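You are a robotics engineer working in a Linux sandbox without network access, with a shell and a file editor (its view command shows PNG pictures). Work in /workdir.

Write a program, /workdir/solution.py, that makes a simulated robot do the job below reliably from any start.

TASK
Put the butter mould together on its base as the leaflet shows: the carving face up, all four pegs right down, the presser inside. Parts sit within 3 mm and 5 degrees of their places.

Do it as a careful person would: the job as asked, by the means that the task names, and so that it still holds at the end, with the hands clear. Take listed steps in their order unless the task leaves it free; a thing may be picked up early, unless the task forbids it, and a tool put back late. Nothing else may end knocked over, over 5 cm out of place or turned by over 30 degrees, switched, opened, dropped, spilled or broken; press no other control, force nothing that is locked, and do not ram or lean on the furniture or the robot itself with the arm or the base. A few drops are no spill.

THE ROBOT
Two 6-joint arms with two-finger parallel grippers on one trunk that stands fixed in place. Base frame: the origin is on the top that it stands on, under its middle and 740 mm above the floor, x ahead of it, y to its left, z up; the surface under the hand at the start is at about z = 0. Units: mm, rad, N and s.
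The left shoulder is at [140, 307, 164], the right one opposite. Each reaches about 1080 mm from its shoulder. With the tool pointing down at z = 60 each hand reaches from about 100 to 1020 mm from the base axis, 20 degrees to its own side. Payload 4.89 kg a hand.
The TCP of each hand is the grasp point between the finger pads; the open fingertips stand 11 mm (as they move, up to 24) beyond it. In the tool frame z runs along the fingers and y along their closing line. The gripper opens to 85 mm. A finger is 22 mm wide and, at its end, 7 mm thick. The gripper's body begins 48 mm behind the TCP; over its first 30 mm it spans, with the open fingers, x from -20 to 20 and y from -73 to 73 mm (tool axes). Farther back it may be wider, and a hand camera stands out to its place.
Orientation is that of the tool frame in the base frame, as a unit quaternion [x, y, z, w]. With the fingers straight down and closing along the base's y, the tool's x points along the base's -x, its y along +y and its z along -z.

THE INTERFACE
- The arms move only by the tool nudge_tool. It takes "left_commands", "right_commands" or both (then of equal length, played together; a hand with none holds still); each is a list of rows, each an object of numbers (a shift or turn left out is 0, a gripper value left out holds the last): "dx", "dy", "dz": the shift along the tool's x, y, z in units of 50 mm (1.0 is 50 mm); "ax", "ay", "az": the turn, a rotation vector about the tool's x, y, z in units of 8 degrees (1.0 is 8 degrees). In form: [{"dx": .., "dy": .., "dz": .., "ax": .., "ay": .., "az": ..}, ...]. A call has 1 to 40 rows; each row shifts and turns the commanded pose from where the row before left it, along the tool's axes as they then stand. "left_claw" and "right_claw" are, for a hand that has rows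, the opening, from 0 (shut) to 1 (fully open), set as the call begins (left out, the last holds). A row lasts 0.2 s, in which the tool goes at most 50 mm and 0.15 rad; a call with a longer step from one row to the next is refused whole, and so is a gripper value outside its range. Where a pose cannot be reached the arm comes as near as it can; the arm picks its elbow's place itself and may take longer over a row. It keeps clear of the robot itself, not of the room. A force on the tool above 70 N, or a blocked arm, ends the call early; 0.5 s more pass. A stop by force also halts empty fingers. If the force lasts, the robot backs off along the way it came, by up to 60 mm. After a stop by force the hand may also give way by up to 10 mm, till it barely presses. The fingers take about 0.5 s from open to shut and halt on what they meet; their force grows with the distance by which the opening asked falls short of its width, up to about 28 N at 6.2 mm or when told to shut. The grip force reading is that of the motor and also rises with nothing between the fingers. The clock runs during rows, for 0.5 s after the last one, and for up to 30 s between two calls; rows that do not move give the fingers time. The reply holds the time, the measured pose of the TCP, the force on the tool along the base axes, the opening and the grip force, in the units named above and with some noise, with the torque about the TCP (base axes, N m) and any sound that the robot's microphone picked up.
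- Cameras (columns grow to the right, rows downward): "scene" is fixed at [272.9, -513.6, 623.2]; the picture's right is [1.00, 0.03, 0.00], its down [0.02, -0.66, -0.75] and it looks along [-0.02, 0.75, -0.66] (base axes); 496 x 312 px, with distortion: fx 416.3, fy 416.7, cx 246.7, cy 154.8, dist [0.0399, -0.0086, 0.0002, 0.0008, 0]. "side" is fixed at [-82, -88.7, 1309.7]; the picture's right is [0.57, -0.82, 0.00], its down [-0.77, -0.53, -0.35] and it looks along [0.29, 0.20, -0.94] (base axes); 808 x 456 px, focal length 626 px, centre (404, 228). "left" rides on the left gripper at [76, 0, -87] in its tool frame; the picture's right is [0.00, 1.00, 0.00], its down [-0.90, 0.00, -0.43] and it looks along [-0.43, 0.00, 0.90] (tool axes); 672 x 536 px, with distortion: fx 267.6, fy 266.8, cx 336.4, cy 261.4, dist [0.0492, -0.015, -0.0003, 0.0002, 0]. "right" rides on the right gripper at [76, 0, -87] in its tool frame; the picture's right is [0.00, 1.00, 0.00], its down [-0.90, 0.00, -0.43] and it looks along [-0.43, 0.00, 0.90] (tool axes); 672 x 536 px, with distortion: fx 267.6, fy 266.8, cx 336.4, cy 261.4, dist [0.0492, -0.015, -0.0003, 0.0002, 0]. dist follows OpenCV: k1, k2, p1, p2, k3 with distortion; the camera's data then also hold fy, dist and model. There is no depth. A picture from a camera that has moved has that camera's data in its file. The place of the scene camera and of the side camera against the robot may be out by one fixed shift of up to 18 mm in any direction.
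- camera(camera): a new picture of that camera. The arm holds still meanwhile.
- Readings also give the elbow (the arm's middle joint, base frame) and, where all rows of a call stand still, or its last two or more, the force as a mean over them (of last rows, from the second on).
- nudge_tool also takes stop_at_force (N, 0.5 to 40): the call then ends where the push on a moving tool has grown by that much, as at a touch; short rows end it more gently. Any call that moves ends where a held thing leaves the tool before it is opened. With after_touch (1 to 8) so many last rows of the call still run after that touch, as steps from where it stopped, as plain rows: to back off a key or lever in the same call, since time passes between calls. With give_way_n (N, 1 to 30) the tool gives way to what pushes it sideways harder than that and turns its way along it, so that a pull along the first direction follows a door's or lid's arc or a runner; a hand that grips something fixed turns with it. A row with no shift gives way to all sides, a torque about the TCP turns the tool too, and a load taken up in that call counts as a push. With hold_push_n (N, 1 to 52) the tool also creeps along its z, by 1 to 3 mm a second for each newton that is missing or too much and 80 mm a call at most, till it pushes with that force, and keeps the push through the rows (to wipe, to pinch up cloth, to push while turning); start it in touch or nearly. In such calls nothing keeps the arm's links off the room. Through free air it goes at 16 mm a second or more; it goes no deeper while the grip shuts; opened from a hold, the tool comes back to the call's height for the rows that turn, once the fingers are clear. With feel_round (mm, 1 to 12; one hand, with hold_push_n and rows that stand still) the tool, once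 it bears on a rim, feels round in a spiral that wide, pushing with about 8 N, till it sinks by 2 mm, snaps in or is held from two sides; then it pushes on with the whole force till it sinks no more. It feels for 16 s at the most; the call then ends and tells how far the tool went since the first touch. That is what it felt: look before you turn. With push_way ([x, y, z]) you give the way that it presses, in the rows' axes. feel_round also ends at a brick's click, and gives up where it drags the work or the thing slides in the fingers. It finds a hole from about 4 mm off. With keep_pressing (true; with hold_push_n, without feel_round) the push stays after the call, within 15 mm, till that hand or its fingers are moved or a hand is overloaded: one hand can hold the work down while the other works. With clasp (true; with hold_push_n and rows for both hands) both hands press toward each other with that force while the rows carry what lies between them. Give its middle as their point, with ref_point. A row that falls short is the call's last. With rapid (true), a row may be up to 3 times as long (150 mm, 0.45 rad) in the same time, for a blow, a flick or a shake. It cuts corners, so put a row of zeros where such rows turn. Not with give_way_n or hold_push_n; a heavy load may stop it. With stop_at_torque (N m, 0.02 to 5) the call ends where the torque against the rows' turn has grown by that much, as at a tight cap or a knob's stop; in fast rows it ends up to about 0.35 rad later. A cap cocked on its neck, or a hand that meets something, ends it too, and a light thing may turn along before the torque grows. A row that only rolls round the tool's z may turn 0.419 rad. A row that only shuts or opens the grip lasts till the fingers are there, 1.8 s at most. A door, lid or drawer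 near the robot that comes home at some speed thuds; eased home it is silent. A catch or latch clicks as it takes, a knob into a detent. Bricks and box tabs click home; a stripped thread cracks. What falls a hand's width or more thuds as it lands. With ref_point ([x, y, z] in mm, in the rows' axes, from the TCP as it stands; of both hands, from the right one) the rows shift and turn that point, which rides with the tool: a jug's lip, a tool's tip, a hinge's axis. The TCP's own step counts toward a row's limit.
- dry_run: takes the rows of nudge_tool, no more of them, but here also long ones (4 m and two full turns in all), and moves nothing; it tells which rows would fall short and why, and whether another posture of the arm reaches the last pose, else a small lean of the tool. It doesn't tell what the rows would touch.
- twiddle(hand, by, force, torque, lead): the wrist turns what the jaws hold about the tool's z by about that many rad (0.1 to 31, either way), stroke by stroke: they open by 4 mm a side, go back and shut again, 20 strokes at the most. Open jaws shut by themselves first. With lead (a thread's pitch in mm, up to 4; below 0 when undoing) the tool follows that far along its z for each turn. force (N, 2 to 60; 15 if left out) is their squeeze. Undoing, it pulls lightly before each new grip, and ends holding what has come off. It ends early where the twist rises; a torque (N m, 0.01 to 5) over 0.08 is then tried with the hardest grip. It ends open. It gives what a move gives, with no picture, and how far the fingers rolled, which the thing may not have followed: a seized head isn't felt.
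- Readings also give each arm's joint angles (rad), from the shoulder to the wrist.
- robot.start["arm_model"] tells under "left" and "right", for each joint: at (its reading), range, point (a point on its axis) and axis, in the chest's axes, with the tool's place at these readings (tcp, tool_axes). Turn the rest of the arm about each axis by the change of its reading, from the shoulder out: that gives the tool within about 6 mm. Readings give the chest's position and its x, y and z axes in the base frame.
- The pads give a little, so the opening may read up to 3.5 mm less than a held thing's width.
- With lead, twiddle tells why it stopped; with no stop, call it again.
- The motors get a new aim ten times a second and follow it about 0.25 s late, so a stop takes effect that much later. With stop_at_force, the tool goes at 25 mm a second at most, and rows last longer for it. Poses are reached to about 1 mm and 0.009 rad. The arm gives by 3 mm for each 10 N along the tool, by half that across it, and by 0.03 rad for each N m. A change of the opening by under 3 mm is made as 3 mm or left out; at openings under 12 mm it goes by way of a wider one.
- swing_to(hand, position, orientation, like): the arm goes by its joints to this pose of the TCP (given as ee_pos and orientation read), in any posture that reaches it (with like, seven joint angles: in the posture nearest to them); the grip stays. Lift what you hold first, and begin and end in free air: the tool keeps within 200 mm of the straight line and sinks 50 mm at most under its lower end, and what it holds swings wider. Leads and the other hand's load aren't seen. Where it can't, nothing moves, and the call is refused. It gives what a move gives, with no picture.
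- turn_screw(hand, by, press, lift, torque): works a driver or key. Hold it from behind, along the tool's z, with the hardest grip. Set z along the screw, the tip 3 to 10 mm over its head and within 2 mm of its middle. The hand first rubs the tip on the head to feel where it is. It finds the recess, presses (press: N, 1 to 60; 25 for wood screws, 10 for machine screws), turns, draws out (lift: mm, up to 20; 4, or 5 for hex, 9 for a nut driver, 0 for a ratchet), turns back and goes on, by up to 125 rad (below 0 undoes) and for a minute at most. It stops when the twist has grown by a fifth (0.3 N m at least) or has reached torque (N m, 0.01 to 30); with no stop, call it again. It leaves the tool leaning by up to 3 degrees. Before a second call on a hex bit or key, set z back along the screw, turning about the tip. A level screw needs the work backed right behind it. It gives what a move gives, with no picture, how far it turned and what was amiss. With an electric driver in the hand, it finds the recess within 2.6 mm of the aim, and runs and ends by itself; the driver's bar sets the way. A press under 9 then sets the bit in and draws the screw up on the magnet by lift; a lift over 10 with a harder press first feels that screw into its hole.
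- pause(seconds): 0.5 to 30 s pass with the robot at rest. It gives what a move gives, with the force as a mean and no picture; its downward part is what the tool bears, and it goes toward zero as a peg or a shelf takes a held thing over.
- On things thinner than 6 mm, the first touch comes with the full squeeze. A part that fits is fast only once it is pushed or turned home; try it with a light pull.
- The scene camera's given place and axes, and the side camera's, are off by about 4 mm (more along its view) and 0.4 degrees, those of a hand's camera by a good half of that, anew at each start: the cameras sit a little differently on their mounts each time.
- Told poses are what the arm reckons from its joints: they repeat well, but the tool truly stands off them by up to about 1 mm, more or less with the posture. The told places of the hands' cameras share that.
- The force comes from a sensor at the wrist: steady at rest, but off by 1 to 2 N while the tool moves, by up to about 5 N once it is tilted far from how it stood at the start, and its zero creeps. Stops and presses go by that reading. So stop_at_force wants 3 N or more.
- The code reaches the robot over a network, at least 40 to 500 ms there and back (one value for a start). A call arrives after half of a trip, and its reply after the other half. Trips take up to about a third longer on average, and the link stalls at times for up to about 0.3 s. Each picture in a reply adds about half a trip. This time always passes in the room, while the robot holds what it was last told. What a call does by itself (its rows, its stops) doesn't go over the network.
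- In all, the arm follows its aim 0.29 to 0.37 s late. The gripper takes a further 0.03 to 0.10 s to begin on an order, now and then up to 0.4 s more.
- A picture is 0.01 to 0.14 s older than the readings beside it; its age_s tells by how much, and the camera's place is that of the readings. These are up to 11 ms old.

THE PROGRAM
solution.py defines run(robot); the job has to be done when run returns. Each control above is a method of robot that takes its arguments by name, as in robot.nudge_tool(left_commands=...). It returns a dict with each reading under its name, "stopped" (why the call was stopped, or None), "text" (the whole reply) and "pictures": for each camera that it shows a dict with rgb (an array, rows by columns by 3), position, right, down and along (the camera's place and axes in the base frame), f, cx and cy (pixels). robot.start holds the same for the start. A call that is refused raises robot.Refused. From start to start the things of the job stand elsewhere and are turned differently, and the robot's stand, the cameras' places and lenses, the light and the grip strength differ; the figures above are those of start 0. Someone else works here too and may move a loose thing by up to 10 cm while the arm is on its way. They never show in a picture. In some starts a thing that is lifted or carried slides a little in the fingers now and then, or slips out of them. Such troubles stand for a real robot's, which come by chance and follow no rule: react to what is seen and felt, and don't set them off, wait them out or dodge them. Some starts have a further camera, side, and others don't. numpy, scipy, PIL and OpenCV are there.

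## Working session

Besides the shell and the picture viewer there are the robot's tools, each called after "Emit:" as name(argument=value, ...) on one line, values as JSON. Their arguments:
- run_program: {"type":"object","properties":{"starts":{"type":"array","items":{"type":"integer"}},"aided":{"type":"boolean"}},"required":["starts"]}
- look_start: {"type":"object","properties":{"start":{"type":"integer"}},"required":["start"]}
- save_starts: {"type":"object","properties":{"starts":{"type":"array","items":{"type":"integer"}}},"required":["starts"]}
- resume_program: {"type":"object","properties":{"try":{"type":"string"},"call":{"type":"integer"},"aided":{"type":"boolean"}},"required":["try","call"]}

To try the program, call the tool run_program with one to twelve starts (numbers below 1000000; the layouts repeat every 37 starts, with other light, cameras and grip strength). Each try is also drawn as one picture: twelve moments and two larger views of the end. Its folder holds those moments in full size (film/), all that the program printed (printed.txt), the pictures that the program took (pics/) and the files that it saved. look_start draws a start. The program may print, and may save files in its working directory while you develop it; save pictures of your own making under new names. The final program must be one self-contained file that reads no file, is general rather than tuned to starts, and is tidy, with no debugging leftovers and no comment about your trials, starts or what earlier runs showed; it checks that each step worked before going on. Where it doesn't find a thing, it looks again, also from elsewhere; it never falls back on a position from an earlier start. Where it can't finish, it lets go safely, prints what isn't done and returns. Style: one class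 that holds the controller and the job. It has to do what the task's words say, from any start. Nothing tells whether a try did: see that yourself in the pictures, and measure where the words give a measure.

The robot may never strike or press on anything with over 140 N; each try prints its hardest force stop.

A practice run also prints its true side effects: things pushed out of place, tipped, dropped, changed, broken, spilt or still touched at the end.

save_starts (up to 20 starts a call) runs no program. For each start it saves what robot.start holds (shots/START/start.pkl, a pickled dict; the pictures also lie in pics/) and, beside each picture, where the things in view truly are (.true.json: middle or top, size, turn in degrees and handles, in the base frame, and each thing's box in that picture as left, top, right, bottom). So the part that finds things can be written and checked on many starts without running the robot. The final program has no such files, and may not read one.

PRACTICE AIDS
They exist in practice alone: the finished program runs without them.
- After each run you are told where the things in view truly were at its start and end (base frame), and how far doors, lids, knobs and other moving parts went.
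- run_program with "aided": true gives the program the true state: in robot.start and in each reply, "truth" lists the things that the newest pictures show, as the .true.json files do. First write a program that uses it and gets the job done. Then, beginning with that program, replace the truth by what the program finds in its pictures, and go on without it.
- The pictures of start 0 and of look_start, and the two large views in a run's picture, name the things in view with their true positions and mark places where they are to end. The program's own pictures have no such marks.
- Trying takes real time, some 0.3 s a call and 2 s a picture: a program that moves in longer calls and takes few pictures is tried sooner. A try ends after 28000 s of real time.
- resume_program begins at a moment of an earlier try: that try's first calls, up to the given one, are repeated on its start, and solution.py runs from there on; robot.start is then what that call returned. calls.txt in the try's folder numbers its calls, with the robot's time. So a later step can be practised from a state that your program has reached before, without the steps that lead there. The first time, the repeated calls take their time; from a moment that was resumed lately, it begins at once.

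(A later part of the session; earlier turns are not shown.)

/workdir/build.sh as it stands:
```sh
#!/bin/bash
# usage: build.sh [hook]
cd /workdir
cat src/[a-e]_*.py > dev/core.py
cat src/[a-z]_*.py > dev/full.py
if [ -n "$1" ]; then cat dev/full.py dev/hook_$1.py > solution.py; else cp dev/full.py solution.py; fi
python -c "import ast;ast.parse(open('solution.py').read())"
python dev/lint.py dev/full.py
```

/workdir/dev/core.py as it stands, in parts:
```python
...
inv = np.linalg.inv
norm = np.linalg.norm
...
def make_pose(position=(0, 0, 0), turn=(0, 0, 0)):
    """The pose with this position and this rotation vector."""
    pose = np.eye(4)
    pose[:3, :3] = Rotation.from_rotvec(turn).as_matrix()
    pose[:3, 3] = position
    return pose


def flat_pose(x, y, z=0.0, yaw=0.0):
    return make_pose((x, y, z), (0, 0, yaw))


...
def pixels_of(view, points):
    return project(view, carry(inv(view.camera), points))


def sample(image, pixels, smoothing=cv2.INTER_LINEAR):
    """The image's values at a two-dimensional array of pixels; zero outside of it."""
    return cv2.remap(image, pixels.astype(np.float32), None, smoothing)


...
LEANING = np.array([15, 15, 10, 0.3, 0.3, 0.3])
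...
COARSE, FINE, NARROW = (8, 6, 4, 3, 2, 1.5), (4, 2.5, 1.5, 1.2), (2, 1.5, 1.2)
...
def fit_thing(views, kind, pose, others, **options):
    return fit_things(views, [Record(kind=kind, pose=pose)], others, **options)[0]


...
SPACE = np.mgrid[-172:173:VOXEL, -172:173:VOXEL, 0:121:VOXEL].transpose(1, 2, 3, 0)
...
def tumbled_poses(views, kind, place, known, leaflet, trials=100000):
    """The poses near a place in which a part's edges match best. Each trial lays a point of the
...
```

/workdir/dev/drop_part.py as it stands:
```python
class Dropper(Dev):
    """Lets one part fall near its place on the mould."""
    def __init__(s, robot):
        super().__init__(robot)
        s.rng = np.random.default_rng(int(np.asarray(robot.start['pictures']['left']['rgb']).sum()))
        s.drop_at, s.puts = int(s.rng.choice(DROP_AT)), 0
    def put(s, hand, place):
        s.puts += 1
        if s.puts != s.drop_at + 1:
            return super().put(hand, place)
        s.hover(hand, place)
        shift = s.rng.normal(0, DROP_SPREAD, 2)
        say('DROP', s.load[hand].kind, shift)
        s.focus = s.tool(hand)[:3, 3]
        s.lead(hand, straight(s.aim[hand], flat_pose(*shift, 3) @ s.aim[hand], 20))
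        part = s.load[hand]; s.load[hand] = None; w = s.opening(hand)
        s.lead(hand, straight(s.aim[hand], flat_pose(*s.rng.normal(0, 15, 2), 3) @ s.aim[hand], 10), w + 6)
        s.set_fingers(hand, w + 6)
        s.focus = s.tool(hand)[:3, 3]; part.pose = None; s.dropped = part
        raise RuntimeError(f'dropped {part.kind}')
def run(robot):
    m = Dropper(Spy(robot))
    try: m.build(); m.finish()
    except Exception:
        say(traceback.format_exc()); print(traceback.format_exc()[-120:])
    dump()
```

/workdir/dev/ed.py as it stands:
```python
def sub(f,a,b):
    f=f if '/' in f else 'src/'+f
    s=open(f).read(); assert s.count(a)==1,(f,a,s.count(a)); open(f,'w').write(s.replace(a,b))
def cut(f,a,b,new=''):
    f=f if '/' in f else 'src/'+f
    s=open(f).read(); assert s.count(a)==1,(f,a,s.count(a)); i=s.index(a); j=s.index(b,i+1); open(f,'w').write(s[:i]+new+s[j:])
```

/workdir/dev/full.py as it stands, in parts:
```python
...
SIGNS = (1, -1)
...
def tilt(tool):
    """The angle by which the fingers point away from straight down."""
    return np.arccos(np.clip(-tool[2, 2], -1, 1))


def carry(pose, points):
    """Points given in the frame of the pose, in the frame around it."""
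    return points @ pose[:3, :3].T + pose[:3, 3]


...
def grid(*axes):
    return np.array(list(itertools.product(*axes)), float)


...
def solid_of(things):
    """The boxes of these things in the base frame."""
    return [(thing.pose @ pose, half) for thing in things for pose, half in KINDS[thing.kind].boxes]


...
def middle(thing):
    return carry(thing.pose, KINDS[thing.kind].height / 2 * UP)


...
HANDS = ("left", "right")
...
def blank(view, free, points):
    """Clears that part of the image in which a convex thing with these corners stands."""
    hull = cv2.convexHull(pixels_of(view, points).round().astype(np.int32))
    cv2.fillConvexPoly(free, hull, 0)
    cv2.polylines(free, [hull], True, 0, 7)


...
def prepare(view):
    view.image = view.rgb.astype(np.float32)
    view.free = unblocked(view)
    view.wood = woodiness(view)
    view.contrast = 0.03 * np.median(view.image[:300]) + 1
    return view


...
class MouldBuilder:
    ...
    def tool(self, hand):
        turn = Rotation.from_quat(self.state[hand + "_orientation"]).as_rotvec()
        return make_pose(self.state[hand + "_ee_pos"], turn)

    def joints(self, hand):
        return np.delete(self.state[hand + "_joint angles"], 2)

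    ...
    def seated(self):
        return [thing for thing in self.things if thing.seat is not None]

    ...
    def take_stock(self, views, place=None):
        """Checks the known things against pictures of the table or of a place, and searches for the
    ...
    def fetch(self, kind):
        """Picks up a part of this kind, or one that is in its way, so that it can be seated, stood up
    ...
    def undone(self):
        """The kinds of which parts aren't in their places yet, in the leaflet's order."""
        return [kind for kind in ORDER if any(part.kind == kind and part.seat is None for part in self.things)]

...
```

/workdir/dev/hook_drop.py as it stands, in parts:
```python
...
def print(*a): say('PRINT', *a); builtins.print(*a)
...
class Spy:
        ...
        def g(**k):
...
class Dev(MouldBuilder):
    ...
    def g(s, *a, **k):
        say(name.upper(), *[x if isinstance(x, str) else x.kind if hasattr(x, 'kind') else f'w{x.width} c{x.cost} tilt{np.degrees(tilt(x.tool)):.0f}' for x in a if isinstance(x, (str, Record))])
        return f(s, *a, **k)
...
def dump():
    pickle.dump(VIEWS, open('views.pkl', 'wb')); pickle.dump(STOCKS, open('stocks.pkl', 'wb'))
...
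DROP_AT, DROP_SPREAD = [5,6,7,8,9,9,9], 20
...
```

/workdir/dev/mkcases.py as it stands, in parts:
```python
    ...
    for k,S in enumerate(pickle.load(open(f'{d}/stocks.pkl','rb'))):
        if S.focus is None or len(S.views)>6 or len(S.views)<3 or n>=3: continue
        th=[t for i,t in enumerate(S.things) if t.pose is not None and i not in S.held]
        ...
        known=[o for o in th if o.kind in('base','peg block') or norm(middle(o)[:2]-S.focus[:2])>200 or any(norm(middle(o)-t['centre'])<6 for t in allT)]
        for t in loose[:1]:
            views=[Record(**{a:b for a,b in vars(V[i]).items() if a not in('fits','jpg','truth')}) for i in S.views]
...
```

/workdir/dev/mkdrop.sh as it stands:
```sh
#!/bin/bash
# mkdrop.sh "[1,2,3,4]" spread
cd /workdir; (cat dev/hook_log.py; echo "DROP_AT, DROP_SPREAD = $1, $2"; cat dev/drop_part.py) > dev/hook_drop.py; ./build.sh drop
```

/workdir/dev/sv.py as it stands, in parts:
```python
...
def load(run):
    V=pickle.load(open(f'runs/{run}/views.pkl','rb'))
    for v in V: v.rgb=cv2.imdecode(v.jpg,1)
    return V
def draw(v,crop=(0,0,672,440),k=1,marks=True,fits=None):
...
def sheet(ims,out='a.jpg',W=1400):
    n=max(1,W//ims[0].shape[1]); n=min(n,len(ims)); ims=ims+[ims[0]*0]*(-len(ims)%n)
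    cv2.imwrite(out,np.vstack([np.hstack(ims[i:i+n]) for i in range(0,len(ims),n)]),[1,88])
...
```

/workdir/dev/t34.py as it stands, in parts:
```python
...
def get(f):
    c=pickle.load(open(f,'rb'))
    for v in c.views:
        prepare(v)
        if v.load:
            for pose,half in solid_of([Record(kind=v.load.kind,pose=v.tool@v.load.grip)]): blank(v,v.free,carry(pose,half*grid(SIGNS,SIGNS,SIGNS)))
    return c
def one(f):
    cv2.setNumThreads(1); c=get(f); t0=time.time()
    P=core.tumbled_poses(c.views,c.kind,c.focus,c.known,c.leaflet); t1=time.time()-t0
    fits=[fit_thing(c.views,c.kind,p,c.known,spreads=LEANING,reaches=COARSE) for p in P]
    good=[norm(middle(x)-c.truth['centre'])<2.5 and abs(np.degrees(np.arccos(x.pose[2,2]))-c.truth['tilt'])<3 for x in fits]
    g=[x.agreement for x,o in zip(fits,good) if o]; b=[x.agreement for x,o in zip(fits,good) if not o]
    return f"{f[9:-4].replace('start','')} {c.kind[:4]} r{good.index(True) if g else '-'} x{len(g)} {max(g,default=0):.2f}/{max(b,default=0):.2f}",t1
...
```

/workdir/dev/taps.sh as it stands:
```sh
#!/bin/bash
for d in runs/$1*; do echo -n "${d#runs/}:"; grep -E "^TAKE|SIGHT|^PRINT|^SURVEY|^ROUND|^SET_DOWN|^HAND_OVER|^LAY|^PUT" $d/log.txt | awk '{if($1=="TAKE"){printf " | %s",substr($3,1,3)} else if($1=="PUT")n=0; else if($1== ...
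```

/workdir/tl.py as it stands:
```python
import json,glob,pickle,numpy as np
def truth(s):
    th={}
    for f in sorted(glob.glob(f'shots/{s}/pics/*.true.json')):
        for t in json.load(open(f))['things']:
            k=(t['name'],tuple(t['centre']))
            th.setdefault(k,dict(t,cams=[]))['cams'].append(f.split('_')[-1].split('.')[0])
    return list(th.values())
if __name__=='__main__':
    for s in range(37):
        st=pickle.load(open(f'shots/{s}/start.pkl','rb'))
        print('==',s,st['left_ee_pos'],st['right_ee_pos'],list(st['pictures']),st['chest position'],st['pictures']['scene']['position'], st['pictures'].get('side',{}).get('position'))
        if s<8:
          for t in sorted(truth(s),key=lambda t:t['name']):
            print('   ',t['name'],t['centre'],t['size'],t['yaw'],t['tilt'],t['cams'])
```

```bash
cd /workdir && cat > dev/restock.py <<'E'
"""restock.py RUN k...: replays logged stock-takings with the present code, and plans the next fetch"""
import sys; sys.path[:0]=['.','dev']
from full import *
import pickle,time
np.set_printoptions(suppress=True,linewidth=200,precision=2)
NAMES={'mould base':'base','carved plate':'plate','end board':'end board','side board':'side board','corner peg':'peg','butter presser':'presser','peg block':'peg block'}
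def builder(run,k):
    V=pickle.load(open(f'runs/{run}/views.pkl','rb')); S=pickle.load(open(f'runs/{run}/stocks.pkl','rb'))[k]
    views=[V[i] for i in S.views]
    for v in views:
        v.rgb=cv2.imdecode(v.jpg,1); prepare(v)
        if v.load:
            for pose,half in solid_of([Record(kind=v.load.kind,pose=v.tool@v.load.grip)]): blank(v,v.free,carry(pose,half*grid(SIGNS,SIGNS,SIGNS)))
    m=MouldBuilder.__new__(MouldBuilder)
    m.things=S.things; m.base,m.block=m.things[:2]; m.leaflet=S.leaflet; m.mount=S.mount; m.calibrated=S.calibrated; m.uncluttered=1; m.wall=700
    m.load={h:None for h in HANDS}
    for i in S.held: m.load['left']=m.things[i]
    m.joints=lambda h:views[-1].joints[h]
    return m,views,S
if __name__=='__main__':
    for k in sys.argv[2:]:
        m,views,S=builder(sys.argv[1],int(k)); t0=time.time()
        f0=m.search
        def s(*a):
            f=f0(*a); print('  SEARCH',f.kind,'a%.2f n%d'%(f.agreement,f.count),middle(f),f.pose[:3,2]); return f
        m.search=s
        print('stock',k,'hint',m.take_stock(views,S.focus),'undone',m.undone(),'%.0f s'%(time.time()-t0))
        m.take=lambda h,p,g:print('  TAKE',h,p.kind,g.width,'tilt %.0f'%np.degrees(tilt(p.pose@g.tool)))
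        m.plan_handover=(lambda f:lambda p:(lambda r:(print('  handover plan',bool(r)),r)[1])(f(p)))(m.plan_handover)
        try: m.undone() and m.fetch(m.undone()[0])
        except RuntimeError as e: print('  ',e)
E
python dev/restock.py 028_start34 1 2 3
```

```text
  SEARCH presser a0.89 n945 [446.04 185.05  32.61] [-0.83 -0.24 -0.5 ]
stock 1 hint None undone ['presser'] 7 s
  handover plan True
  TAKE left presser 32 tilt 15
  SEARCH presser a0.88 n2334 [445.8  185.07  32.12] [-0.84 -0.24 -0.5 ]
stock 2 hint None undone ['presser'] 8 s
  handover plan True
  TAKE left presser 32 tilt 15
  SEARCH presser a0.86 n1074 [445.74 185.54  32.3 ] [-0.83 -0.24 -0.5 ]
stock 3 hint None undone ['presser'] 6 s
  handover plan True
  TAKE left presser 32 tilt 15
```

```bash
cd /workdir && python - <<'E'
import sys; sys.path[:0]=['dev']
from ed import *
f='dev/drop_part.py'
sub(f,"s.drop_at, s.puts = int(s.rng.choice(DROP_AT)), 0","s.drop_at = list(DROP_AT)")
sub(f,"""        s.puts += 1
        if s.puts != s.drop_at + 1:
            return super().put(hand, place)
""","""        if len(s.seated()) not in s.drop_at:
            return super().put(hand, place)
        s.drop_at.remove(len(s.seated()))
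""")
sub(f,"def run(robot):","MOST_TROUBLES = 6 + len(DROP_AT)\ndef run(robot):")
E
dev/mkdrop.sh "[5,6,7,8,9]" 15
```

```text
long 664; long 715; 
```

Emit:
run_program(starts=[40,41,42,43], aided=true)

```text
start 40: the program ran to its end; ended at 1202 s after 517 calls; force stops 0; side effects: none; picture: runs/029_start40/film.png
truly, at the start (base frame, mm): mould base middle [378.0, 166.0, 13.0], turned 168.0 degrees; carved plate middle [285.0, 429.0, 7.0], turned -131.0 degrees; end board middle [307.0, 4.0, 28.0], turned 122.0 degrees; side board middle [170.0, 241.0, 28.0], turned 151.0 degrees; end board middle [356.0, -105.0, 28.0], turned -79.0 degrees; side board middle [454.0, 345.0, 28.0], turned -36.0 degrees; corner peg middle [457.0, 27.0, 49.0], turned -78.0 degrees; corner peg middle [467.0, -22.0, 49.0], turned -78.0 degrees; corner peg middle [478.0, -70.0, 49.0], turned -78.0 degrees; corner peg middle [489.0, -119.0, 49.0], turned -78.0 degrees; butter presser middle [210.0, -165.0, 42.0], turned -38.0 degrees; buttermilk basin middle [650.0, -310.0, 43.0], turned -90.0 degrees; leaflet middle [644.0, 251.0, 133.0], turned -90.0 degrees; peg block middle [473.0, -46.0, 18.0], turned -78.0 degrees
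truly, at the end (base frame, mm): mould base middle [380.0, 169.0, 13.0], turned 167.0 degrees; carved plate middle [380.0, 168.0, 25.0], turned 167.0 degrees; end board middle [441.0, 155.0, 50.0], turned 78.0 degrees; side board middle [372.0, 131.0, 50.0], turned 168.0 degrees; end board middle [318.0, 182.0, 50.0], turned -102.0 degrees; side board middle [387.0, 206.0, 50.0], turned 167.0 degrees; corner peg middle [326.0, 220.0, 53.0], turned 103.0 degrees; corner peg middle [433.0, 118.0, 53.0], turned 130.0 degrees; corner peg middle [449.0, 192.0, 53.0], turned 17.0 degrees; corner peg middle [310.0, 145.0, 53.0], turned 134.0 degrees; butter presser middle [380.0, 170.0, 74.0], turned 167.0 degrees
dropped peg
dropped peg
dropped peg
the peg slipped out of the right hand
dropped peg
dropped presser
The mould is put together.

start 41: the program ran to its end; ended at 1110 s after 416 calls; force stops 0; side effects: none; picture: runs/029_start41/film.png
truly, at the start (base frame, mm): mould base middle [316.0, 160.0, 13.0], turned -168.0 degrees; carved plate middle [43.0, 245.0, 7.0], turned 63.0 degrees; end board middle [115.0, 101.0, 28.0], turned 35.0 degrees; side board middle [298.0, 333.0, 28.0], turned 118.0 degrees; end board middle [268.0, -26.0, 28.0], turned 73.0 degrees; side board middle [322.0, 465.0, 28.0], turned 176.0 degrees; corner peg middle [408.0, 10.0, 49.0], turned -97.0 degrees; corner peg middle [402.0, -40.0, 49.0], turned -97.0 degrees; corner peg middle [396.0, -90.0, 49.0], turned -97.0 degrees; corner peg middle [391.0, -139.0, 49.0], turned -97.0 degrees; butter presser middle [86.0, -115.0, 42.0], turned 4.0 degrees; leaflet middle [581.0, 127.0, 133.0], turned -89.0 degrees; buttermilk basin middle [600.0,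 -310.0, 43.0], turned -90.0 degrees; peg block middle [399.0, -65.0, 18.0], turned -97.0 degrees
truly, at the end (base frame, mm): mould base middle [317.0, 162.0, 13.0], turned -169.0 degrees; carved plate middle [318.0, 162.0, 25.0], turned 11.0 degrees; end board middle [255.0, 150.0, 50.0], turned 101.0 degrees; side board middle [310.0, 199.0, 50.0], turned -169.0 degrees; end board middle [379.0, 175.0, 50.0], turned 101.0 degrees; side board middle [324.0, 125.0, 50.0], turned 12.0 degrees; corner peg middle [262.0, 112.0, 53.0], turned -162.0 degrees; corner peg middle [301.0, 164.0, 38.0], turned -86.0 degrees; corner peg middle [396.0, -89.0, 49.0], turned -97.0 degrees; corner peg middle [391.0, -139.0, 49.0], turned -97.0 degrees; butter presser middle [86.0, -115.0, 42.0], turned 4.0 degrees
the plate isn't where it was
dropped peg
dropped peg
the peg can't be reached
the peg can't be reached
the peg can't be reached
the peg can't be reached
the peg can't be reached
the peg can't be reached
the peg can't be reached
the peg can't be reached
the peg can't be reached
Not in place: peg, presser

start 42: the program ran to its end; ended at 918 s after 350 calls; force stops 0; side effects: none; picture: runs/029_start42/film.png
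truly, at the start (base frame, mm): mould base middle [413.0, 155.0, 13.0], turned -1.0 degrees; carved plate middle [217.0, 333.0, 7.0], turned 2.0 degrees; end board middle [257.0, 84.0, 28.0], turned 118.0 degrees; side board middle [264.0, 437.0, 28.0], turned 143.0 degrees; end board middle [229.0, 233.0, 28.0], turned -141.0 degrees; side board middle [516.0, 433.0, 28.0], turned 99.0 degrees; corner peg middle [446.0, 28.0, 49.0], turned -86.0 degrees; corner peg middle [449.0, -22.0, 49.0], turned -86.0 degrees; corner peg middle [453.0, -72.0, 49.0], turned -86.0 degrees; corner peg middle [456.0, -121.0, 49.0], turned -86.0 degrees; butter presser middle [304.0, -101.0, 42.0], turned 55.0 degrees; buttermilk basin middle [650.0, -310.0, 43.0], turned -90.0 degrees; peg block middle [451.0, -47.0, 18.0], turned -86.0 degrees; leaflet middle [660.0, 150.0, 133.0], turned -92.0 degrees; butter paddle middle [530.0, 624.0, 7.0], turned 93.0 degrees
truly, at the end (base frame, mm): mould base middle [413.0, 156.0, 13.0], turned -1.0 degrees; carved plate middle [413.0, 156.0, 25.0], turned -1.0 degrees; end board middle [350.0, 158.0, 50.0], turned 89.0 degrees; side board middle [412.0, 118.0, 50.0], turned 179.0 degrees; end board middle [476.0, 155.0, 50.0], turned -91.0 degrees; side board middle [414.0, 194.0, 50.0], turned -1.0 degrees; corner peg middle [396.0, 151.0, 38.0], turned -64.0 degrees; corner peg middle [449.0, -22.0, 49.0], turned -86.0 degrees; corner peg middle [453.0, -72.0, 49.0], turned -86.0 degrees; corner peg middle [456.0, -121.0, 49.0], turned -86.0 degrees; butter presser middle [304.0, -101.0, 42.0], turned 55.0 degrees
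dropped peg
the peg can't be reached
the peg can't be reached
the peg can't be reached
the peg can't be reached
the peg can't be reached
the peg can't be reached
the peg can't be reached
the peg can't be reached
the peg can't be reached
the peg can't be reached
the peg can't be reached
Not in place: peg, presser

start 43: the program ran to its end; ended at 857 s after 359 calls; force stops 0; side effects: none; picture: runs/029_start43/film.png
truly, at the start (base frame, mm): mould base middle [203.0, 138.0, 13.0], turned -171.0 degrees; carved plate middle [221.0, 344.0, 7.0], turned 116.0 degrees; end board middle [387.0, 157.0, 28.0], turned 29.0 degrees; side board middle [486.0, 225.0, 28.0], turned 95.0 degrees; end board middle [497.0, -111.0, 28.0], turned 66.0 degrees; side board middle [412.0, 474.0, 28.0], turned 3.0 degrees; corner peg middle [410.0, 25.0, 49.0], turned -90.0 degrees; corner peg middle [410.0, -25.0, 49.0], turned -90.0 degrees; corner peg middle [410.0, -75.0, 49.0], turned -90.0 degrees; corner peg middle [410.0, -125.0, 49.0], turned -90.0 degrees; butter presser middle [252.0, -50.0, 42.0], turned 150.0 degrees; buttermilk basin middle [650.0, -310.0, 43.0], turned -90.0 degrees; leaflet middle [656.0, 100.0, 133.0], turned -92.0 degrees; butter paddle middle [530.0, 624.0, 7.0], turned 93.0 degrees; peg block middle [410.0, -50.0, 18.0], turned -90.0 degrees; chicory canister middle [690.0, -630.0, 67.0], turned -82.0 degrees
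truly, at the end (base frame, mm): mould base middle [202.0, 138.0, 13.0], turned -171.0 degrees; carved plate middle [202.0, 139.0, 25.0], turned -171.0 degrees; end board middle [265.0, 148.0, 50.0], turned 99.0 degrees; side board middle [208.0, 101.0, 50.0], turned 9.0 degrees; end board middle [139.0, 129.0, 50.0], turned 99.0 degrees; side board middle [197.0, 176.0, 50.0], turned 9.0 degrees; corner peg middle [259.0, 185.0, 53.0], turned -170.0 degrees; corner peg middle [410.0, -25.0, 49.0], turned -90.0 degrees; corner peg middle [410.0, -75.0, 49.0], turned -90.0 degrees; corner peg middle [410.0, -125.0, 49.0], turned -90.0 degrees; butter presser middle [252.0, -50.0, 42.0], turned 150.0 degrees
dropped peg
the peg can't be reached
the peg can't be reached
the peg can't be reached
the peg can't be reached
the peg can't be reached
the peg can't be reached
the peg can't be reached
the peg can't be reached
the peg can't be reached
the peg can't be reached
the peg can't be reached
Not in place: peg, presser
```

```bash
cd /workdir; dev/taps.sh 029 | sed "s/\( ROUND\)\? \[ the peg can't be reached\]/ X/g"; for s in 40 41 42 43; do sed -n '/^DROP/,$p' runs/029_start$s/log.txt | grep -E "^DROP|SEARCH|STOCK" | head -16 | cut -c1-110; done;  python - <<'E'
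import sys; sys.path[:0]=['dev']
from common import *
for s in (41,42,43):
    V=pickle.load(open(f'runs/029_start{s}/views.pkl','rb')); print(s,len(V),{(tuple(t['centre']),t['tilt']) for v in V[-12:] for t in v.truth if 'corner peg' in t['name']})
E
```

```text
029_start40: SURVEY | pla 0.2 | end 0.1 | end 0.4 | sid -0.1 | sid 0.2 | peg [ dropped peg] ROUND | peg HAND_OVER -0.3 | peg [ dropped peg] ROUND | peg HAND_OVER -2.0 | peg [ dropped peg] ROUND | peg HAND_OVER [ the peg slipped out of the right hand] ROUND | peg HAND_OVER -0.3 | peg [ dropped peg] ROUND | peg HAND_OVER -0.3 | pre [ dropped presser] ROUND | pre -0.2 ROUND [ The mould is put together.]
029_start41: SURVEY | pla [ the plate isn't where it was] ROUND | pla 0.7 | end 0.2 | end 0.5 | sid 0.3 | sid 0.2 | peg [ dropped peg] ROUND SURVEY | peg HAND_OVER 1.4 | peg [ dropped peg] X X X X X X X X X [ Not in place: peg, presser]
029_start42: SURVEY | pla 7.8 4.3 5.5 3.6 0.4 | end 0.6 | end 0.1 | sid -0.1 | sid 0.9 | peg [ dropped peg] X X X X X X X X X X X [ Not in place: peg, presser]
029_start43: SURVEY | pla 0.1 | end 0.1 | end 0.3 | sid 0.1 | sid 0.7 | peg [ dropped peg] ROUND | peg HAND_OVER -0.5 X X X X X X X X X X X [ Not in place: peg, presser]
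DROP peg [ 5.58 -8.8 ]
STOCK views [50, 51, 52, 53, 54, 55]
    SEARCH peg a0.79 m1.14 at [456.7   66.57  38.38] up [ 0.14 -0.97  0.22]
DROP peg [ 4.05 -6.16]
STOCK views [68, 69, 70, 71, 72, 73]
    SEARCH peg a0.80 m1.15 at [498.07 159.79  23.41] up [ 0.87 -0.28 -0.4 ]
DROP peg [-7.41 11.4 ]
STOCK views [86, 87, 88, 89, 90, 91]
    SEARCH peg a0.85 m1.20 at [260.59 164.33  23.7 ] up [-0.88  0.18 -0.43]
STOCK views [96, 97, 98, 99, 100, 101]
    SEARCH peg a0.89 m1.28 at [245.8   41.18   7.06] up [-0.81  0.59  0.05]
DROP peg [-3.39 -7.76]
STOCK views [114, 115, 116, 117, 118, 119]
    SEARCH peg a0.93 m1.26 at [285.15  74.13   6.87] up [-0.56 -0.83  0.05]
DROP presser [20.62 -8.88]
STOCK views [132, 133, 134, 135, 136, 137]
DROP peg [1.63 4.93]
STOCK views [57, 58, 59, 60, 61, 62]
    SEARCH peg a0.90 m1.25 at [183.3   91.89   6.36] up [-0.81  0.59  0.05]
    SEARCH peg a0.39 m0.79 at [372.9  212.09  53.58] up [0.01 0.01 1.  ]
STOCK views [63, 64, 65, 66, 67, 68, 69, 70, 71, 72, 73, 74]
    SEARCH peg a0.83 m1.23 at [397.17 -89.23  49.21] up [-0.01 -0.    1.  ]
DROP peg [ 21.68 -24.76]
STOCK views [87, 88, 89, 90, 91, 92]
    SEARCH peg a0.79 m1.14 at [301.92 164.55  34.76] up [ 0.98 -0.11  0.18]
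STOCK views [93, 94, 95, 96, 97, 98]
STOCK views [99, 100, 101, 102, 103, 104]
STOCK views [105, 106, 107, 108, 109, 110]
STOCK views [111, 112, 113, 114, 115, 116]
STOCK views [117, 118, 119, 120, 121, 122]
STOCK views [123, 124, 125, 126, 127, 128]
STOCK views [129, 130, 131, 132, 133, 134]
DROP peg [14.9   6.42]
STOCK views [54, 55, 56, 57, 58, 59]
    SEARCH peg a0.73 m1.08 at [395.52 150.12  36.68] up [0.86 0.5  0.11]
STOCK views [60, 61, 62, 63, 64, 65]
STOCK views [66, 67, 68, 69, 70, 71]
STOCK views [72, 73, 74, 75, 76, 77]
STOCK views [78, 79, 80, 81, 82, 83]
STOCK views [84, 85, 86, 87, 88, 89]
STOCK views [90, 91, 92, 93, 94, 95]
STOCK views [96, 97, 98, 99, 100, 101]
STOCK views [102, 103, 104, 105, 106, 107]
STOCK views [108, 109, 110, 111, 112, 113]
STOCK views [114, 115, 116, 117, 118, 119]
DROP peg [5.01 7.93]
STOCK views [50, 51, 52, 53, 54]
    SEARCH peg a0.56 m0.91 at [186.12 163.02  33.6 ] up [0.97 0.24 0.05]
    SEARCH peg a0.83 m1.18 at [158.64  48.79  25.95] up [ 0.12 -0.86 -0.49]
STOCK views [64, 65, 66, 67, 68, 69]
STOCK views [70, 71, 72, 73, 74, 75]
STOCK views [76, 77, 78, 79, 80, 81]
STOCK views [82, 83, 84, 85, 86, 87]
STOCK views [88, 89, 90, 91, 92, 93]
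STOCK views [94, 95, 96, 97, 98, 99]
STOCK views [100, 101, 102, 103, 104, 105]
STOCK views [106, 107, 108, 109, 110, 111]
STOCK views [112, 113, 114, 115, 116, 117]
STOCK views [118, 119, 120, 121, 122, 123]
41 141 {((391.0, -139.0, 49.0), 0), ((301.0, 164.0, 38.0), 87), ((396.0, -89.0, 49.0), 0), ((262.0, 112.0, 53.0), 0)}
42 120 {((456.0, -121.0, 49.0), 0), ((396.0, 151.0, 38.0), 87), ((449.0, -22.0, 49.0), 0), ((453.0, -72.0, 49.0), 0)}
43 124 {((410.0, -25.0, 49.0), 0), ((410.0, -75.0, 49.0), 0), ((259.0, 185.0, 53.0), 0), ((410.0, -125.0, 49.0), 0)}
```

```bash
cd /workdir && sed -i 's/^def one(f):/def one(f):\n    pass/' dev/t34.py && python - <<'E'
s=open('dev/mkcases.py').read()
s=s.replace("or n>=3: continue","or n>=6: continue").replace("for t in loose[:1]:","for t in [t for t in loose if (t['name'],tuple(t['centre'])) not in done and t['tilt']>10][:1]:\n            done.add((t['name'],tuple(t['centre'])))").replace("n=0\n","n=0; done=set()\n")
open('dev/mkcases.py','w').write(s)
E
python dev/mkcases.py '02[6-9]_*' && python dev/t34.py 026 027 028 029
```

```text
026_start16 1 corner peg [56.0, 118.0, 24.0] 117
026_start16 2 corner peg [363.0, 289.0, 6.0] 87
027_start32 2 side board [442.0, 113.0, 8.0] 90
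028_start24 1 butter presser [228.0, 189.0, 101.0] 37
028_start34 1 butter presser [445.0, 185.0, 32.0] 120
028_start35 1 butter presser [272.0, 111.0, 101.0] 38
028_start37 1 butter presser [259.0, 253.0, 87.0] 82
028_start38 1 corner peg [329.0, 240.0, 6.0] 87
029_start40 1 corner peg [456.0, 67.0, 38.0] 78
029_start40 2 corner peg [498.0, 160.0, 23.0] 114
029_start40 3 corner peg [260.0, 164.0, 23.0] 115
029_start40 4 corner peg [245.0, 41.0, 6.0] 87
029_start40 5 corner peg [285.0, 74.0, 6.0] 87
029_start40 6 butter presser [374.0, 169.0, 93.0] 27
029_start41 2 corner peg [183.0, 93.0, 6.0] 87
029_start41 4 corner peg [301.0, 164.0, 38.0] 87
029_start42 1 corner peg [396.0, 151.0, 38.0] 87
029_start43 1 corner peg [159.0, 49.0, 25.0] 120
_16_1 peg r- x0 0.00/0.48 | _16_2 peg r0 x2 0.84/0.51 | _32_2 side r0 x12 0.90/0.61 | _24_1 pres r1 x4 0.80/0.76 | _34_1 pres r- x0 0.00/0.46 | _35_1 pres r2 x6 0.87/0.85 | _37_1 pres r0 x5 0.77/0.54 | _38_1 peg r1 x6 0.87/0.48 | _40_1 peg r- x0 0.00/0.63 | _40_2 peg r20 x1 0.84/0.64 | _40_3 peg r1 x4 0.84/0.49 | _40_4 peg r0 x18 0.90/0.68 | _40_5 peg r1 x19 0.89/0.60 | _40_6 pres r0 x6 0.80/0.83 | _41_2 peg r0 x16 0.86/0.49 | _41_4 peg r- x0 0.00/0.79 | _42_1 peg r- x0 0.00/0.77 | _43_1 peg r- x0 0.00/0.52
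missed 6 of 18 time 5.4
```

```bash
cd /workdir && cat > dev/t37.py <<'E'
"""true peg poses for the cases, and crops"""
from t34 import *
from sv import draw, sheet
import pickle
def ref(f):
    cv2.setNumThreads(1); c=get(f)
    if c.kind!='peg': return None
    best=None
    for a in np.radians(np.arange(0,360,10)):
        T=make_pose(c.truth['centre'])@flat_pose(0,0,0,a)@make_pose(turn=(0,np.radians(c.truth['tilt']),0))@flat_pose(0,0,-40.5)
        x=fit_thing(c.views,'peg',T,c.known,spreads=np.array([1,1,1,.1,.1,.1]),reaches=(6,4,2,1.5))
        if best is None or x.agreement>best.agreement: best=x
    return f,best
if __name__=='__main__':
    with mp.Pool(2) as p: R=[r for r in p.map(ref,sorted(glob.glob('cases/02[6-9]*.pkl'))) if r]
    pickle.dump({f:b.pose for f,b in R},open('cases/pegs.ref','wb')); ims=[]
    for f,b in R:
        print(f,'%.2f'%b.agreement,b.count,middle(b),b.pose[:3,2])
        if any(k in f for k in ('16_1','40_1','41_4','42_1','43_1')):
            c=get(f)
            for v in c.views[:6]+c.views[:max(0,6-len(c.views))]:
                q=pixels_of(v,middle(b)).astype(int); x0=int(np.clip(q[0]-58,0,672-116)); y0=int(np.clip(q[1]-58,0,536-116))
                ims.append(draw(v,(x0,y0,x0+116,y0+116),2,False))
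    sheet(ims)
E
python dev/t37.py
```

```text
cases/026_start16_1.pkl 0.78 767 [ 56.19 118.3   24.11] [-0.84  0.29 -0.46]
cases/026_start16_2.pkl 0.84 1277 [363.5  288.86   6.24] [-0.95  0.32  0.06]
cases/028_start38_1.pkl 0.87 1242 [328.81 239.96   6.14] [0.98 0.16 0.06]
cases/029_start40_1.pkl 0.77 1199 [456.75  66.64  38.41] [ 0.14 -0.97  0.22]
cases/029_start40_2.pkl 0.84 1027 [497.96 159.79  23.3 ] [ 0.87 -0.28 -0.4 ]
cases/029_start40_3.pkl 0.84 1046 [260.43 164.21  23.73] [-0.88  0.18 -0.43]
cases/029_start40_4.pkl 0.90 1250 [245.93  41.35   7.14] [-0.81  0.59  0.05]
cases/029_start40_5.pkl 0.89 1130 [285.37  74.53   7.11] [-0.56 -0.82  0.05]
cases/029_start41_2.pkl 0.86 1253 [183.5   91.93   6.75] [-0.81  0.59  0.05]
cases/029_start41_4.pkl 0.80 958 [301.25 163.16  38.8 ] [ 1.   -0.07  0.05]
cases/029_start42_1.pkl 0.72 918 [395.26 150.27  36.65] [0.86 0.5  0.11]
cases/029_start43_1.pkl 0.82 775 [158.58  48.87  26.07] [ 0.12 -0.86 -0.49]
```

View /workdir/a.jpg

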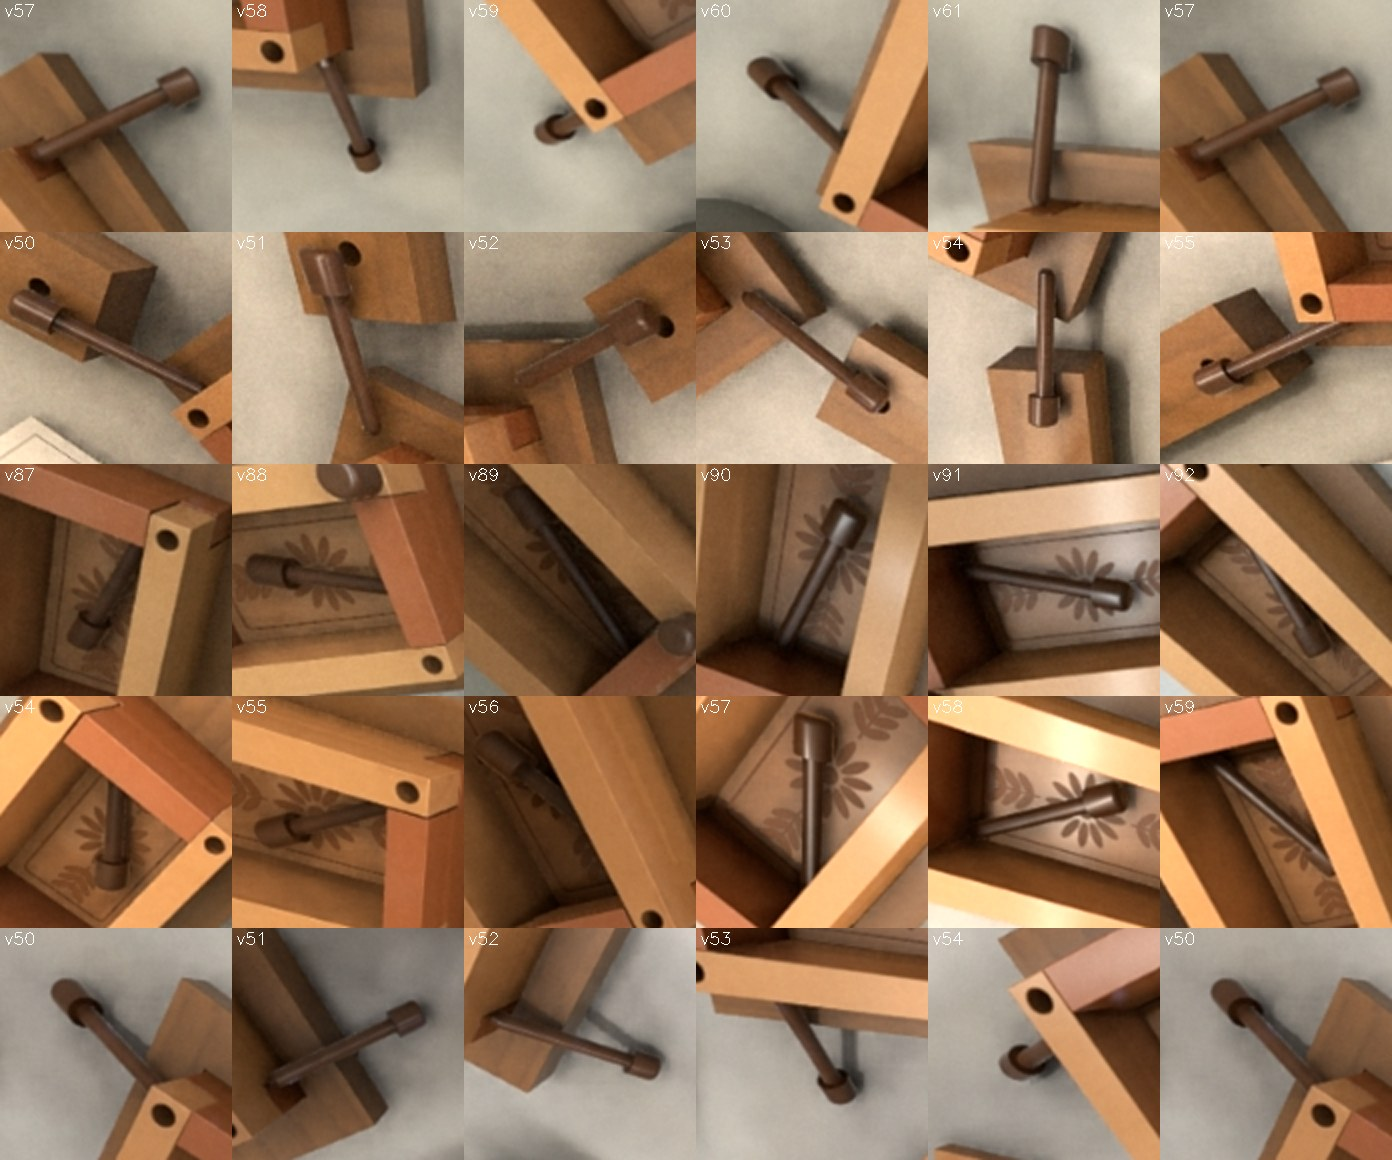

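```bash
cd /workdir && cat > dev/t38.py <<'E'
from t34 import *
REF=pickle.load(open('cases/pegs.ref','rb'))
def one(f):
    cv2.setNumThreads(1); c=get(f); t0=time.time(); R=REF[f]
    P=core.tumbled_poses(c.views,c.kind,c.focus,c.known,c.leaflet); t1=time.time()-t0
    F=lambda p:fit_thing(c.views,c.kind,p,c.known,spreads=LEANING,reaches=COARSE)
    fits=[F(p) for p in P]; t2=time.time()-t0
    def e(T): return norm(carry(inv(R)@T,np.array([[0,0,0],[0,0,81.]]))-[[0,0,0],[0,0,81]],axis=1).max()
    def ax(T): return norm(carry(inv(R)@T,np.array([[0,0,20],[0,0,60.]]))[:,:2],axis=1).max()
    o=sorted(fits,key=lambda x:-x.agreement)
    s=f"{f[9:-4].replace('start','')} cand-axis {[i for i,p in enumerate(P) if ax(p)<8]} top "+' '.join(f'{x.agreement:.2f}(n{x.count} e{e(x.pose):.0f} ax{ax(x.pose):.0f})' for x in o[:3])
    V=[F(x.pose@fl@flat_pose(0,0,d)) for x in o[:3] for fl in (np.eye(4),make_pose((0,0,81),(np.pi,0,0))) for d in (-24,-12,0,12,24)]
    b=max(V,key=lambda x:x.agreement)
    return s+f' -> {b.agreement:.2f} e{e(b.pose):.0f}  t {t1:.0f} {t2:.0f} {time.time()-t0:.0f}'
if __name__=='__main__':
    with mp.Pool(2) as p: print('\n'.join(p.map(one,sorted(REF))))
E
python dev/t38.py
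```

```text
_16_1 cand-axis [] top 0.48(n613 e210 ax59) 0.47(n607 e189 ax66) 0.45(n630 e205 ax55) -> 0.50 e207  t 5 9 14
_16_2 cand-axis [0, 1, 7, 8, 9, 10, 11, 12, 13, 14, 15, 16, 17, 18, 19, 20, 21, 22, 23] top 0.84(n1266 e0 ax0) 0.83(n1273 e0 ax0) 0.51(n1258 e81 ax4) -> 0.84 e0  t 4 10 17
_38_1 cand-axis [0, 1, 5, 11] top 0.87(n1243 e0 ax0) 0.87(n1240 e0 ax0) 0.86(n1247 e0 ax0) -> 0.87 e0  t 6 10 15
_40_1 cand-axis [5, 9, 23] top 0.63(n252 e161 ax64) 0.52(n959 e8 ax4) 0.52(n500 e149 ax64) -> 0.79 e177  t 4 10 14
_40_2 cand-axis [20] top 0.84(n1021 e0 ax0) 0.64(n204 e201 ax50) 0.58(n181 e207 ax74) -> 0.83 e0  t 3 6 9
_40_3 cand-axis [0, 1, 2, 3, 7, 8, 9, 10, 11, 12, 13, 14, 15, 16, 17, 18, 19, 20, 21, 22, 23] top 0.84(n1048 e0 ax0) 0.84(n1052 e0 ax0) 0.83(n1051 e0 ax0) -> 0.84 e0  t 2 6 11
_40_4 cand-axis [0, 1, 6, 7] top 0.90(n1251 e0 ax0) 0.90(n1251 e0 ax0) 0.90(n1249 e0 ax0) -> 0.91 e0  t 3 7 12
_40_5 cand-axis [0, 1, 2, 6, 9] top 0.89(n1135 e0 ax0) 0.89(n1129 e0 ax0) 0.89(n1132 e0 ax0) -> 0.89 e0  t 3 6 11
_41_2 cand-axis [0, 1, 2, 9, 11, 12, 13, 14, 15, 16, 17, 18, 19, 20, 21, 22, 23] top 0.86(n1256 e0 ax0) 0.86(n1258 e0 ax0) 0.86(n1253 e0 ax0) -> 0.86 e0  t 3 7 12
_41_4 cand-axis [8, 10, 16] top 0.79(n818 e11 ax8) 0.75(n806 e9 ax7) 0.60(n260 e51 ax41) -> 0.79 e11  t 3 6 9
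_42_1 cand-axis [] top 0.77(n167 e71 ax51) 0.66(n96 e112 ax45) 0.66(n115 e71 ax43) -> 0.91 e113  t 3 6 9
_43_1 cand-axis [6, 7] top 0.52(n183 e151 ax73) 0.51(n287 e171 ax74) 0.50(n300 e153 ax95) -> 0.61 e155  t 2 5 7
```

```bash
cd /workdir && cat > dev/v1.py <<'E'
def darkness(views, points):
    total = 0
    for view in views:
        light = np.log(view.image[..., 0] + 10)
        dark = np.clip(cv2.GaussianBlur(light, (0, 0), 8) - cv2.GaussianBlur(light, (0, 0), 1.5), 0, 0.3)
        total += sample(dark, pixels_of(view, points.reshape(len(SPACE), -1, 3))).ravel()
    return total / total.max()
_ef = edge_field
def edge_field(views, points, known, leaflet):
    return _ef(views, points, known, leaflet) * (darkness(views, points)[:, None] ** 2 + 1e-3)
E
sed -i 's/o=sorted(fits,key=lambda x:-x.agreement)/o=sorted(fits,key=lambda x:-x.agreement*(x.count>400))/; s/b=max(V,key=lambda x:x.agreement)/b=max(V,key=lambda x:x.agreement*(x.count>400))/; s/if ax(p)<8\]}/if ax(p)<8][:5]}/' dev/t38.py; python dev/t38.py dev/v1.py
```

```text
_16_1 cand-axis [0, 1, 2, 3, 5] top 0.78(n769 e0 ax0) 0.78(n773 e0 ax0) 0.78(n764 e0 ax0) -> 0.78 e0  t 3 6 9
_16_2 cand-axis [0, 1, 2, 3, 4] top 0.84(n1276 e0 ax0) 0.84(n1276 e0 ax0) 0.84(n1276 e0 ax0) -> 0.84 e0  t 3 7 12
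_38_1 cand-axis [0, 1, 2, 3, 4] top 0.87(n1239 e0 ax0) 0.87(n1243 e0 ax0) 0.87(n1243 e0 ax0) -> 0.87 e0  t 3 7 12
_40_1 cand-axis [0, 1, 5, 11, 14] top 0.56(n503 e146 ax62) 0.53(n508 e149 ax63) 0.50(n506 e149 ax62) -> 0.56 e147  t 3 6 10
_40_2 cand-axis [0, 1, 2, 3, 4] top 0.84(n1028 e0 ax0) 0.84(n1028 e0 ax0) 0.84(n1026 e0 ax0) -> 0.84 e0  t 4 6 10
_40_3 cand-axis [0, 1, 2, 3, 4] top 0.84(n1051 e0 ax0) 0.51(n1058 e9 ax0) 0.48(n962 e81 ax3) -> 0.84 e0  t 3 6 10
_40_4 cand-axis [0, 1, 5, 6, 7] top 0.90(n1254 e0 ax0) 0.90(n1256 e0 ax0) 0.90(n1256 e0 ax0) -> 0.91 e0  t 4 7 12
_40_5 cand-axis [4] top 0.89(n1126 e0 ax0) 0.89(n1129 e0 ax0) 0.89(n1129 e0 ax0) -> 0.89 e0  t 3 6 10
_41_2 cand-axis [0, 1, 4, 5, 6] top 0.86(n1253 e0 ax0) 0.86(n1253 e0 ax0) 0.45(n1216 e81 ax7) -> 0.86 e0  t 3 7 12
_41_4 cand-axis [0, 1, 2, 3, 4] top 0.82(n939 e0 ax0) 0.80(n957 e0 ax0) 0.71(n780 e12 ax9) -> 0.81 e0  t 3 5 9
_42_1 cand-axis [0, 1, 2, 3, 4] top 0.55(n528 e21 ax16) 0.53(n458 e23 ax5) 0.39(n528 e82 ax4) -> 0.67 e5  t 3 5 8
_43_1 cand-axis [2, 3, 4, 5, 6] top 0.82(n769 e0 ax0) 0.82(n775 e0 ax0) 0.81(n767 e0 ax0) -> 0.82 e0  t 3 5 8
```

```bash
cd /workdir && cat >> dev/v1.py <<'E'
_tp = tumbled_poses
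def tumbled_poses(*a):
    ends = [np.eye(4), make_pose((0, 0, 81), (np.pi, 0, 0))]
    return [pose @ end @ flat_pose(0, 0, slide) for pose in _tp(*a)[:6] for end in ends for slide in (-20, -10, 0, 10, 20)]
E
sed -i 's/for x in o\[:3\] for fl in (np.eye(4),make_pose((0,0,81),(np.pi,0,0))) for d in (-24,-12,0,12,24)/for x in o[:1] for fl in (np.eye(4),) for d in (0,)/' dev/t38.py; python dev/t38.py dev/v1.py
```

```text
_16_1 cand-axis [0, 1, 2, 3, 4] top 0.78(n769 e0 ax0) 0.78(n768 e0 ax0) 0.78(n771 e0 ax0) -> 0.78 e0  t 3 9 9
_16_2 cand-axis [0, 1, 2, 3, 4] top 0.84(n1276 e0 ax0) 0.84(n1276 e0 ax0) 0.84(n1276 e0 ax0) -> 0.84 e0  t 2 12 12
_38_1 cand-axis [0, 1, 2, 3, 6] top 0.87(n1239 e0 ax0) 0.87(n1239 e0 ax0) 0.87(n1239 e0 ax0) -> 0.87 e0  t 3 12 12
_40_1 cand-axis [0, 1, 2, 3, 4] top 0.57(n510 e147 ax62) 0.53(n501 e147 ax63) 0.53(n508 e149 ax63) -> 0.57 e147  t 3 10 11
_40_2 cand-axis [0, 1, 2, 3, 6] top 0.84(n1028 e0 ax0) 0.84(n1030 e0 ax0) 0.84(n1029 e0 ax0) -> 0.84 e0  t 2 10 10
_40_3 cand-axis [0, 1, 2, 3, 4] top 0.85(n1049 e0 ax0) 0.84(n1045 e0 ax0) 0.84(n1045 e0 ax0) -> 0.85 e0  t 3 11 12
_40_4 cand-axis [0, 1, 2, 3, 4] top 0.91(n1257 e0 ax0) 0.90(n1254 e0 ax0) 0.90(n1256 e0 ax0) -> 0.90 e0  t 3 12 12
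_40_5 cand-axis [42, 43, 44, 45, 46] top 0.89(n1126 e0 ax0) 0.89(n1126 e0 ax0) 0.89(n1131 e0 ax0) -> 0.89 e0  t 3 11 12
_41_2 cand-axis [0, 1, 2, 3, 4] top 0.86(n1253 e0 ax0) 0.86(n1255 e0 ax0) 0.86(n1256 e0 ax0) -> 0.86 e0  t 3 12 12
_41_4 cand-axis [0, 1, 2, 3, 4] top 0.82(n939 e0 ax0) 0.81(n950 e0 ax0) 0.80(n960 e0 ax0) -> 0.81 e0  t 3 10 10
_42_1 cand-axis [0, 1, 2, 3, 4] top 0.67(n838 e5 ax4) 0.62(n790 e9 ax7) 0.56(n625 e27 ax20) -> 0.62 e10  t 3 9 9
_43_1 cand-axis [0, 9, 16, 21, 22] top 0.83(n771 e0 ax0) 0.82(n769 e0 ax0) 0.82(n771 e0 ax0) -> 0.82 e0  t 2 9 9
```

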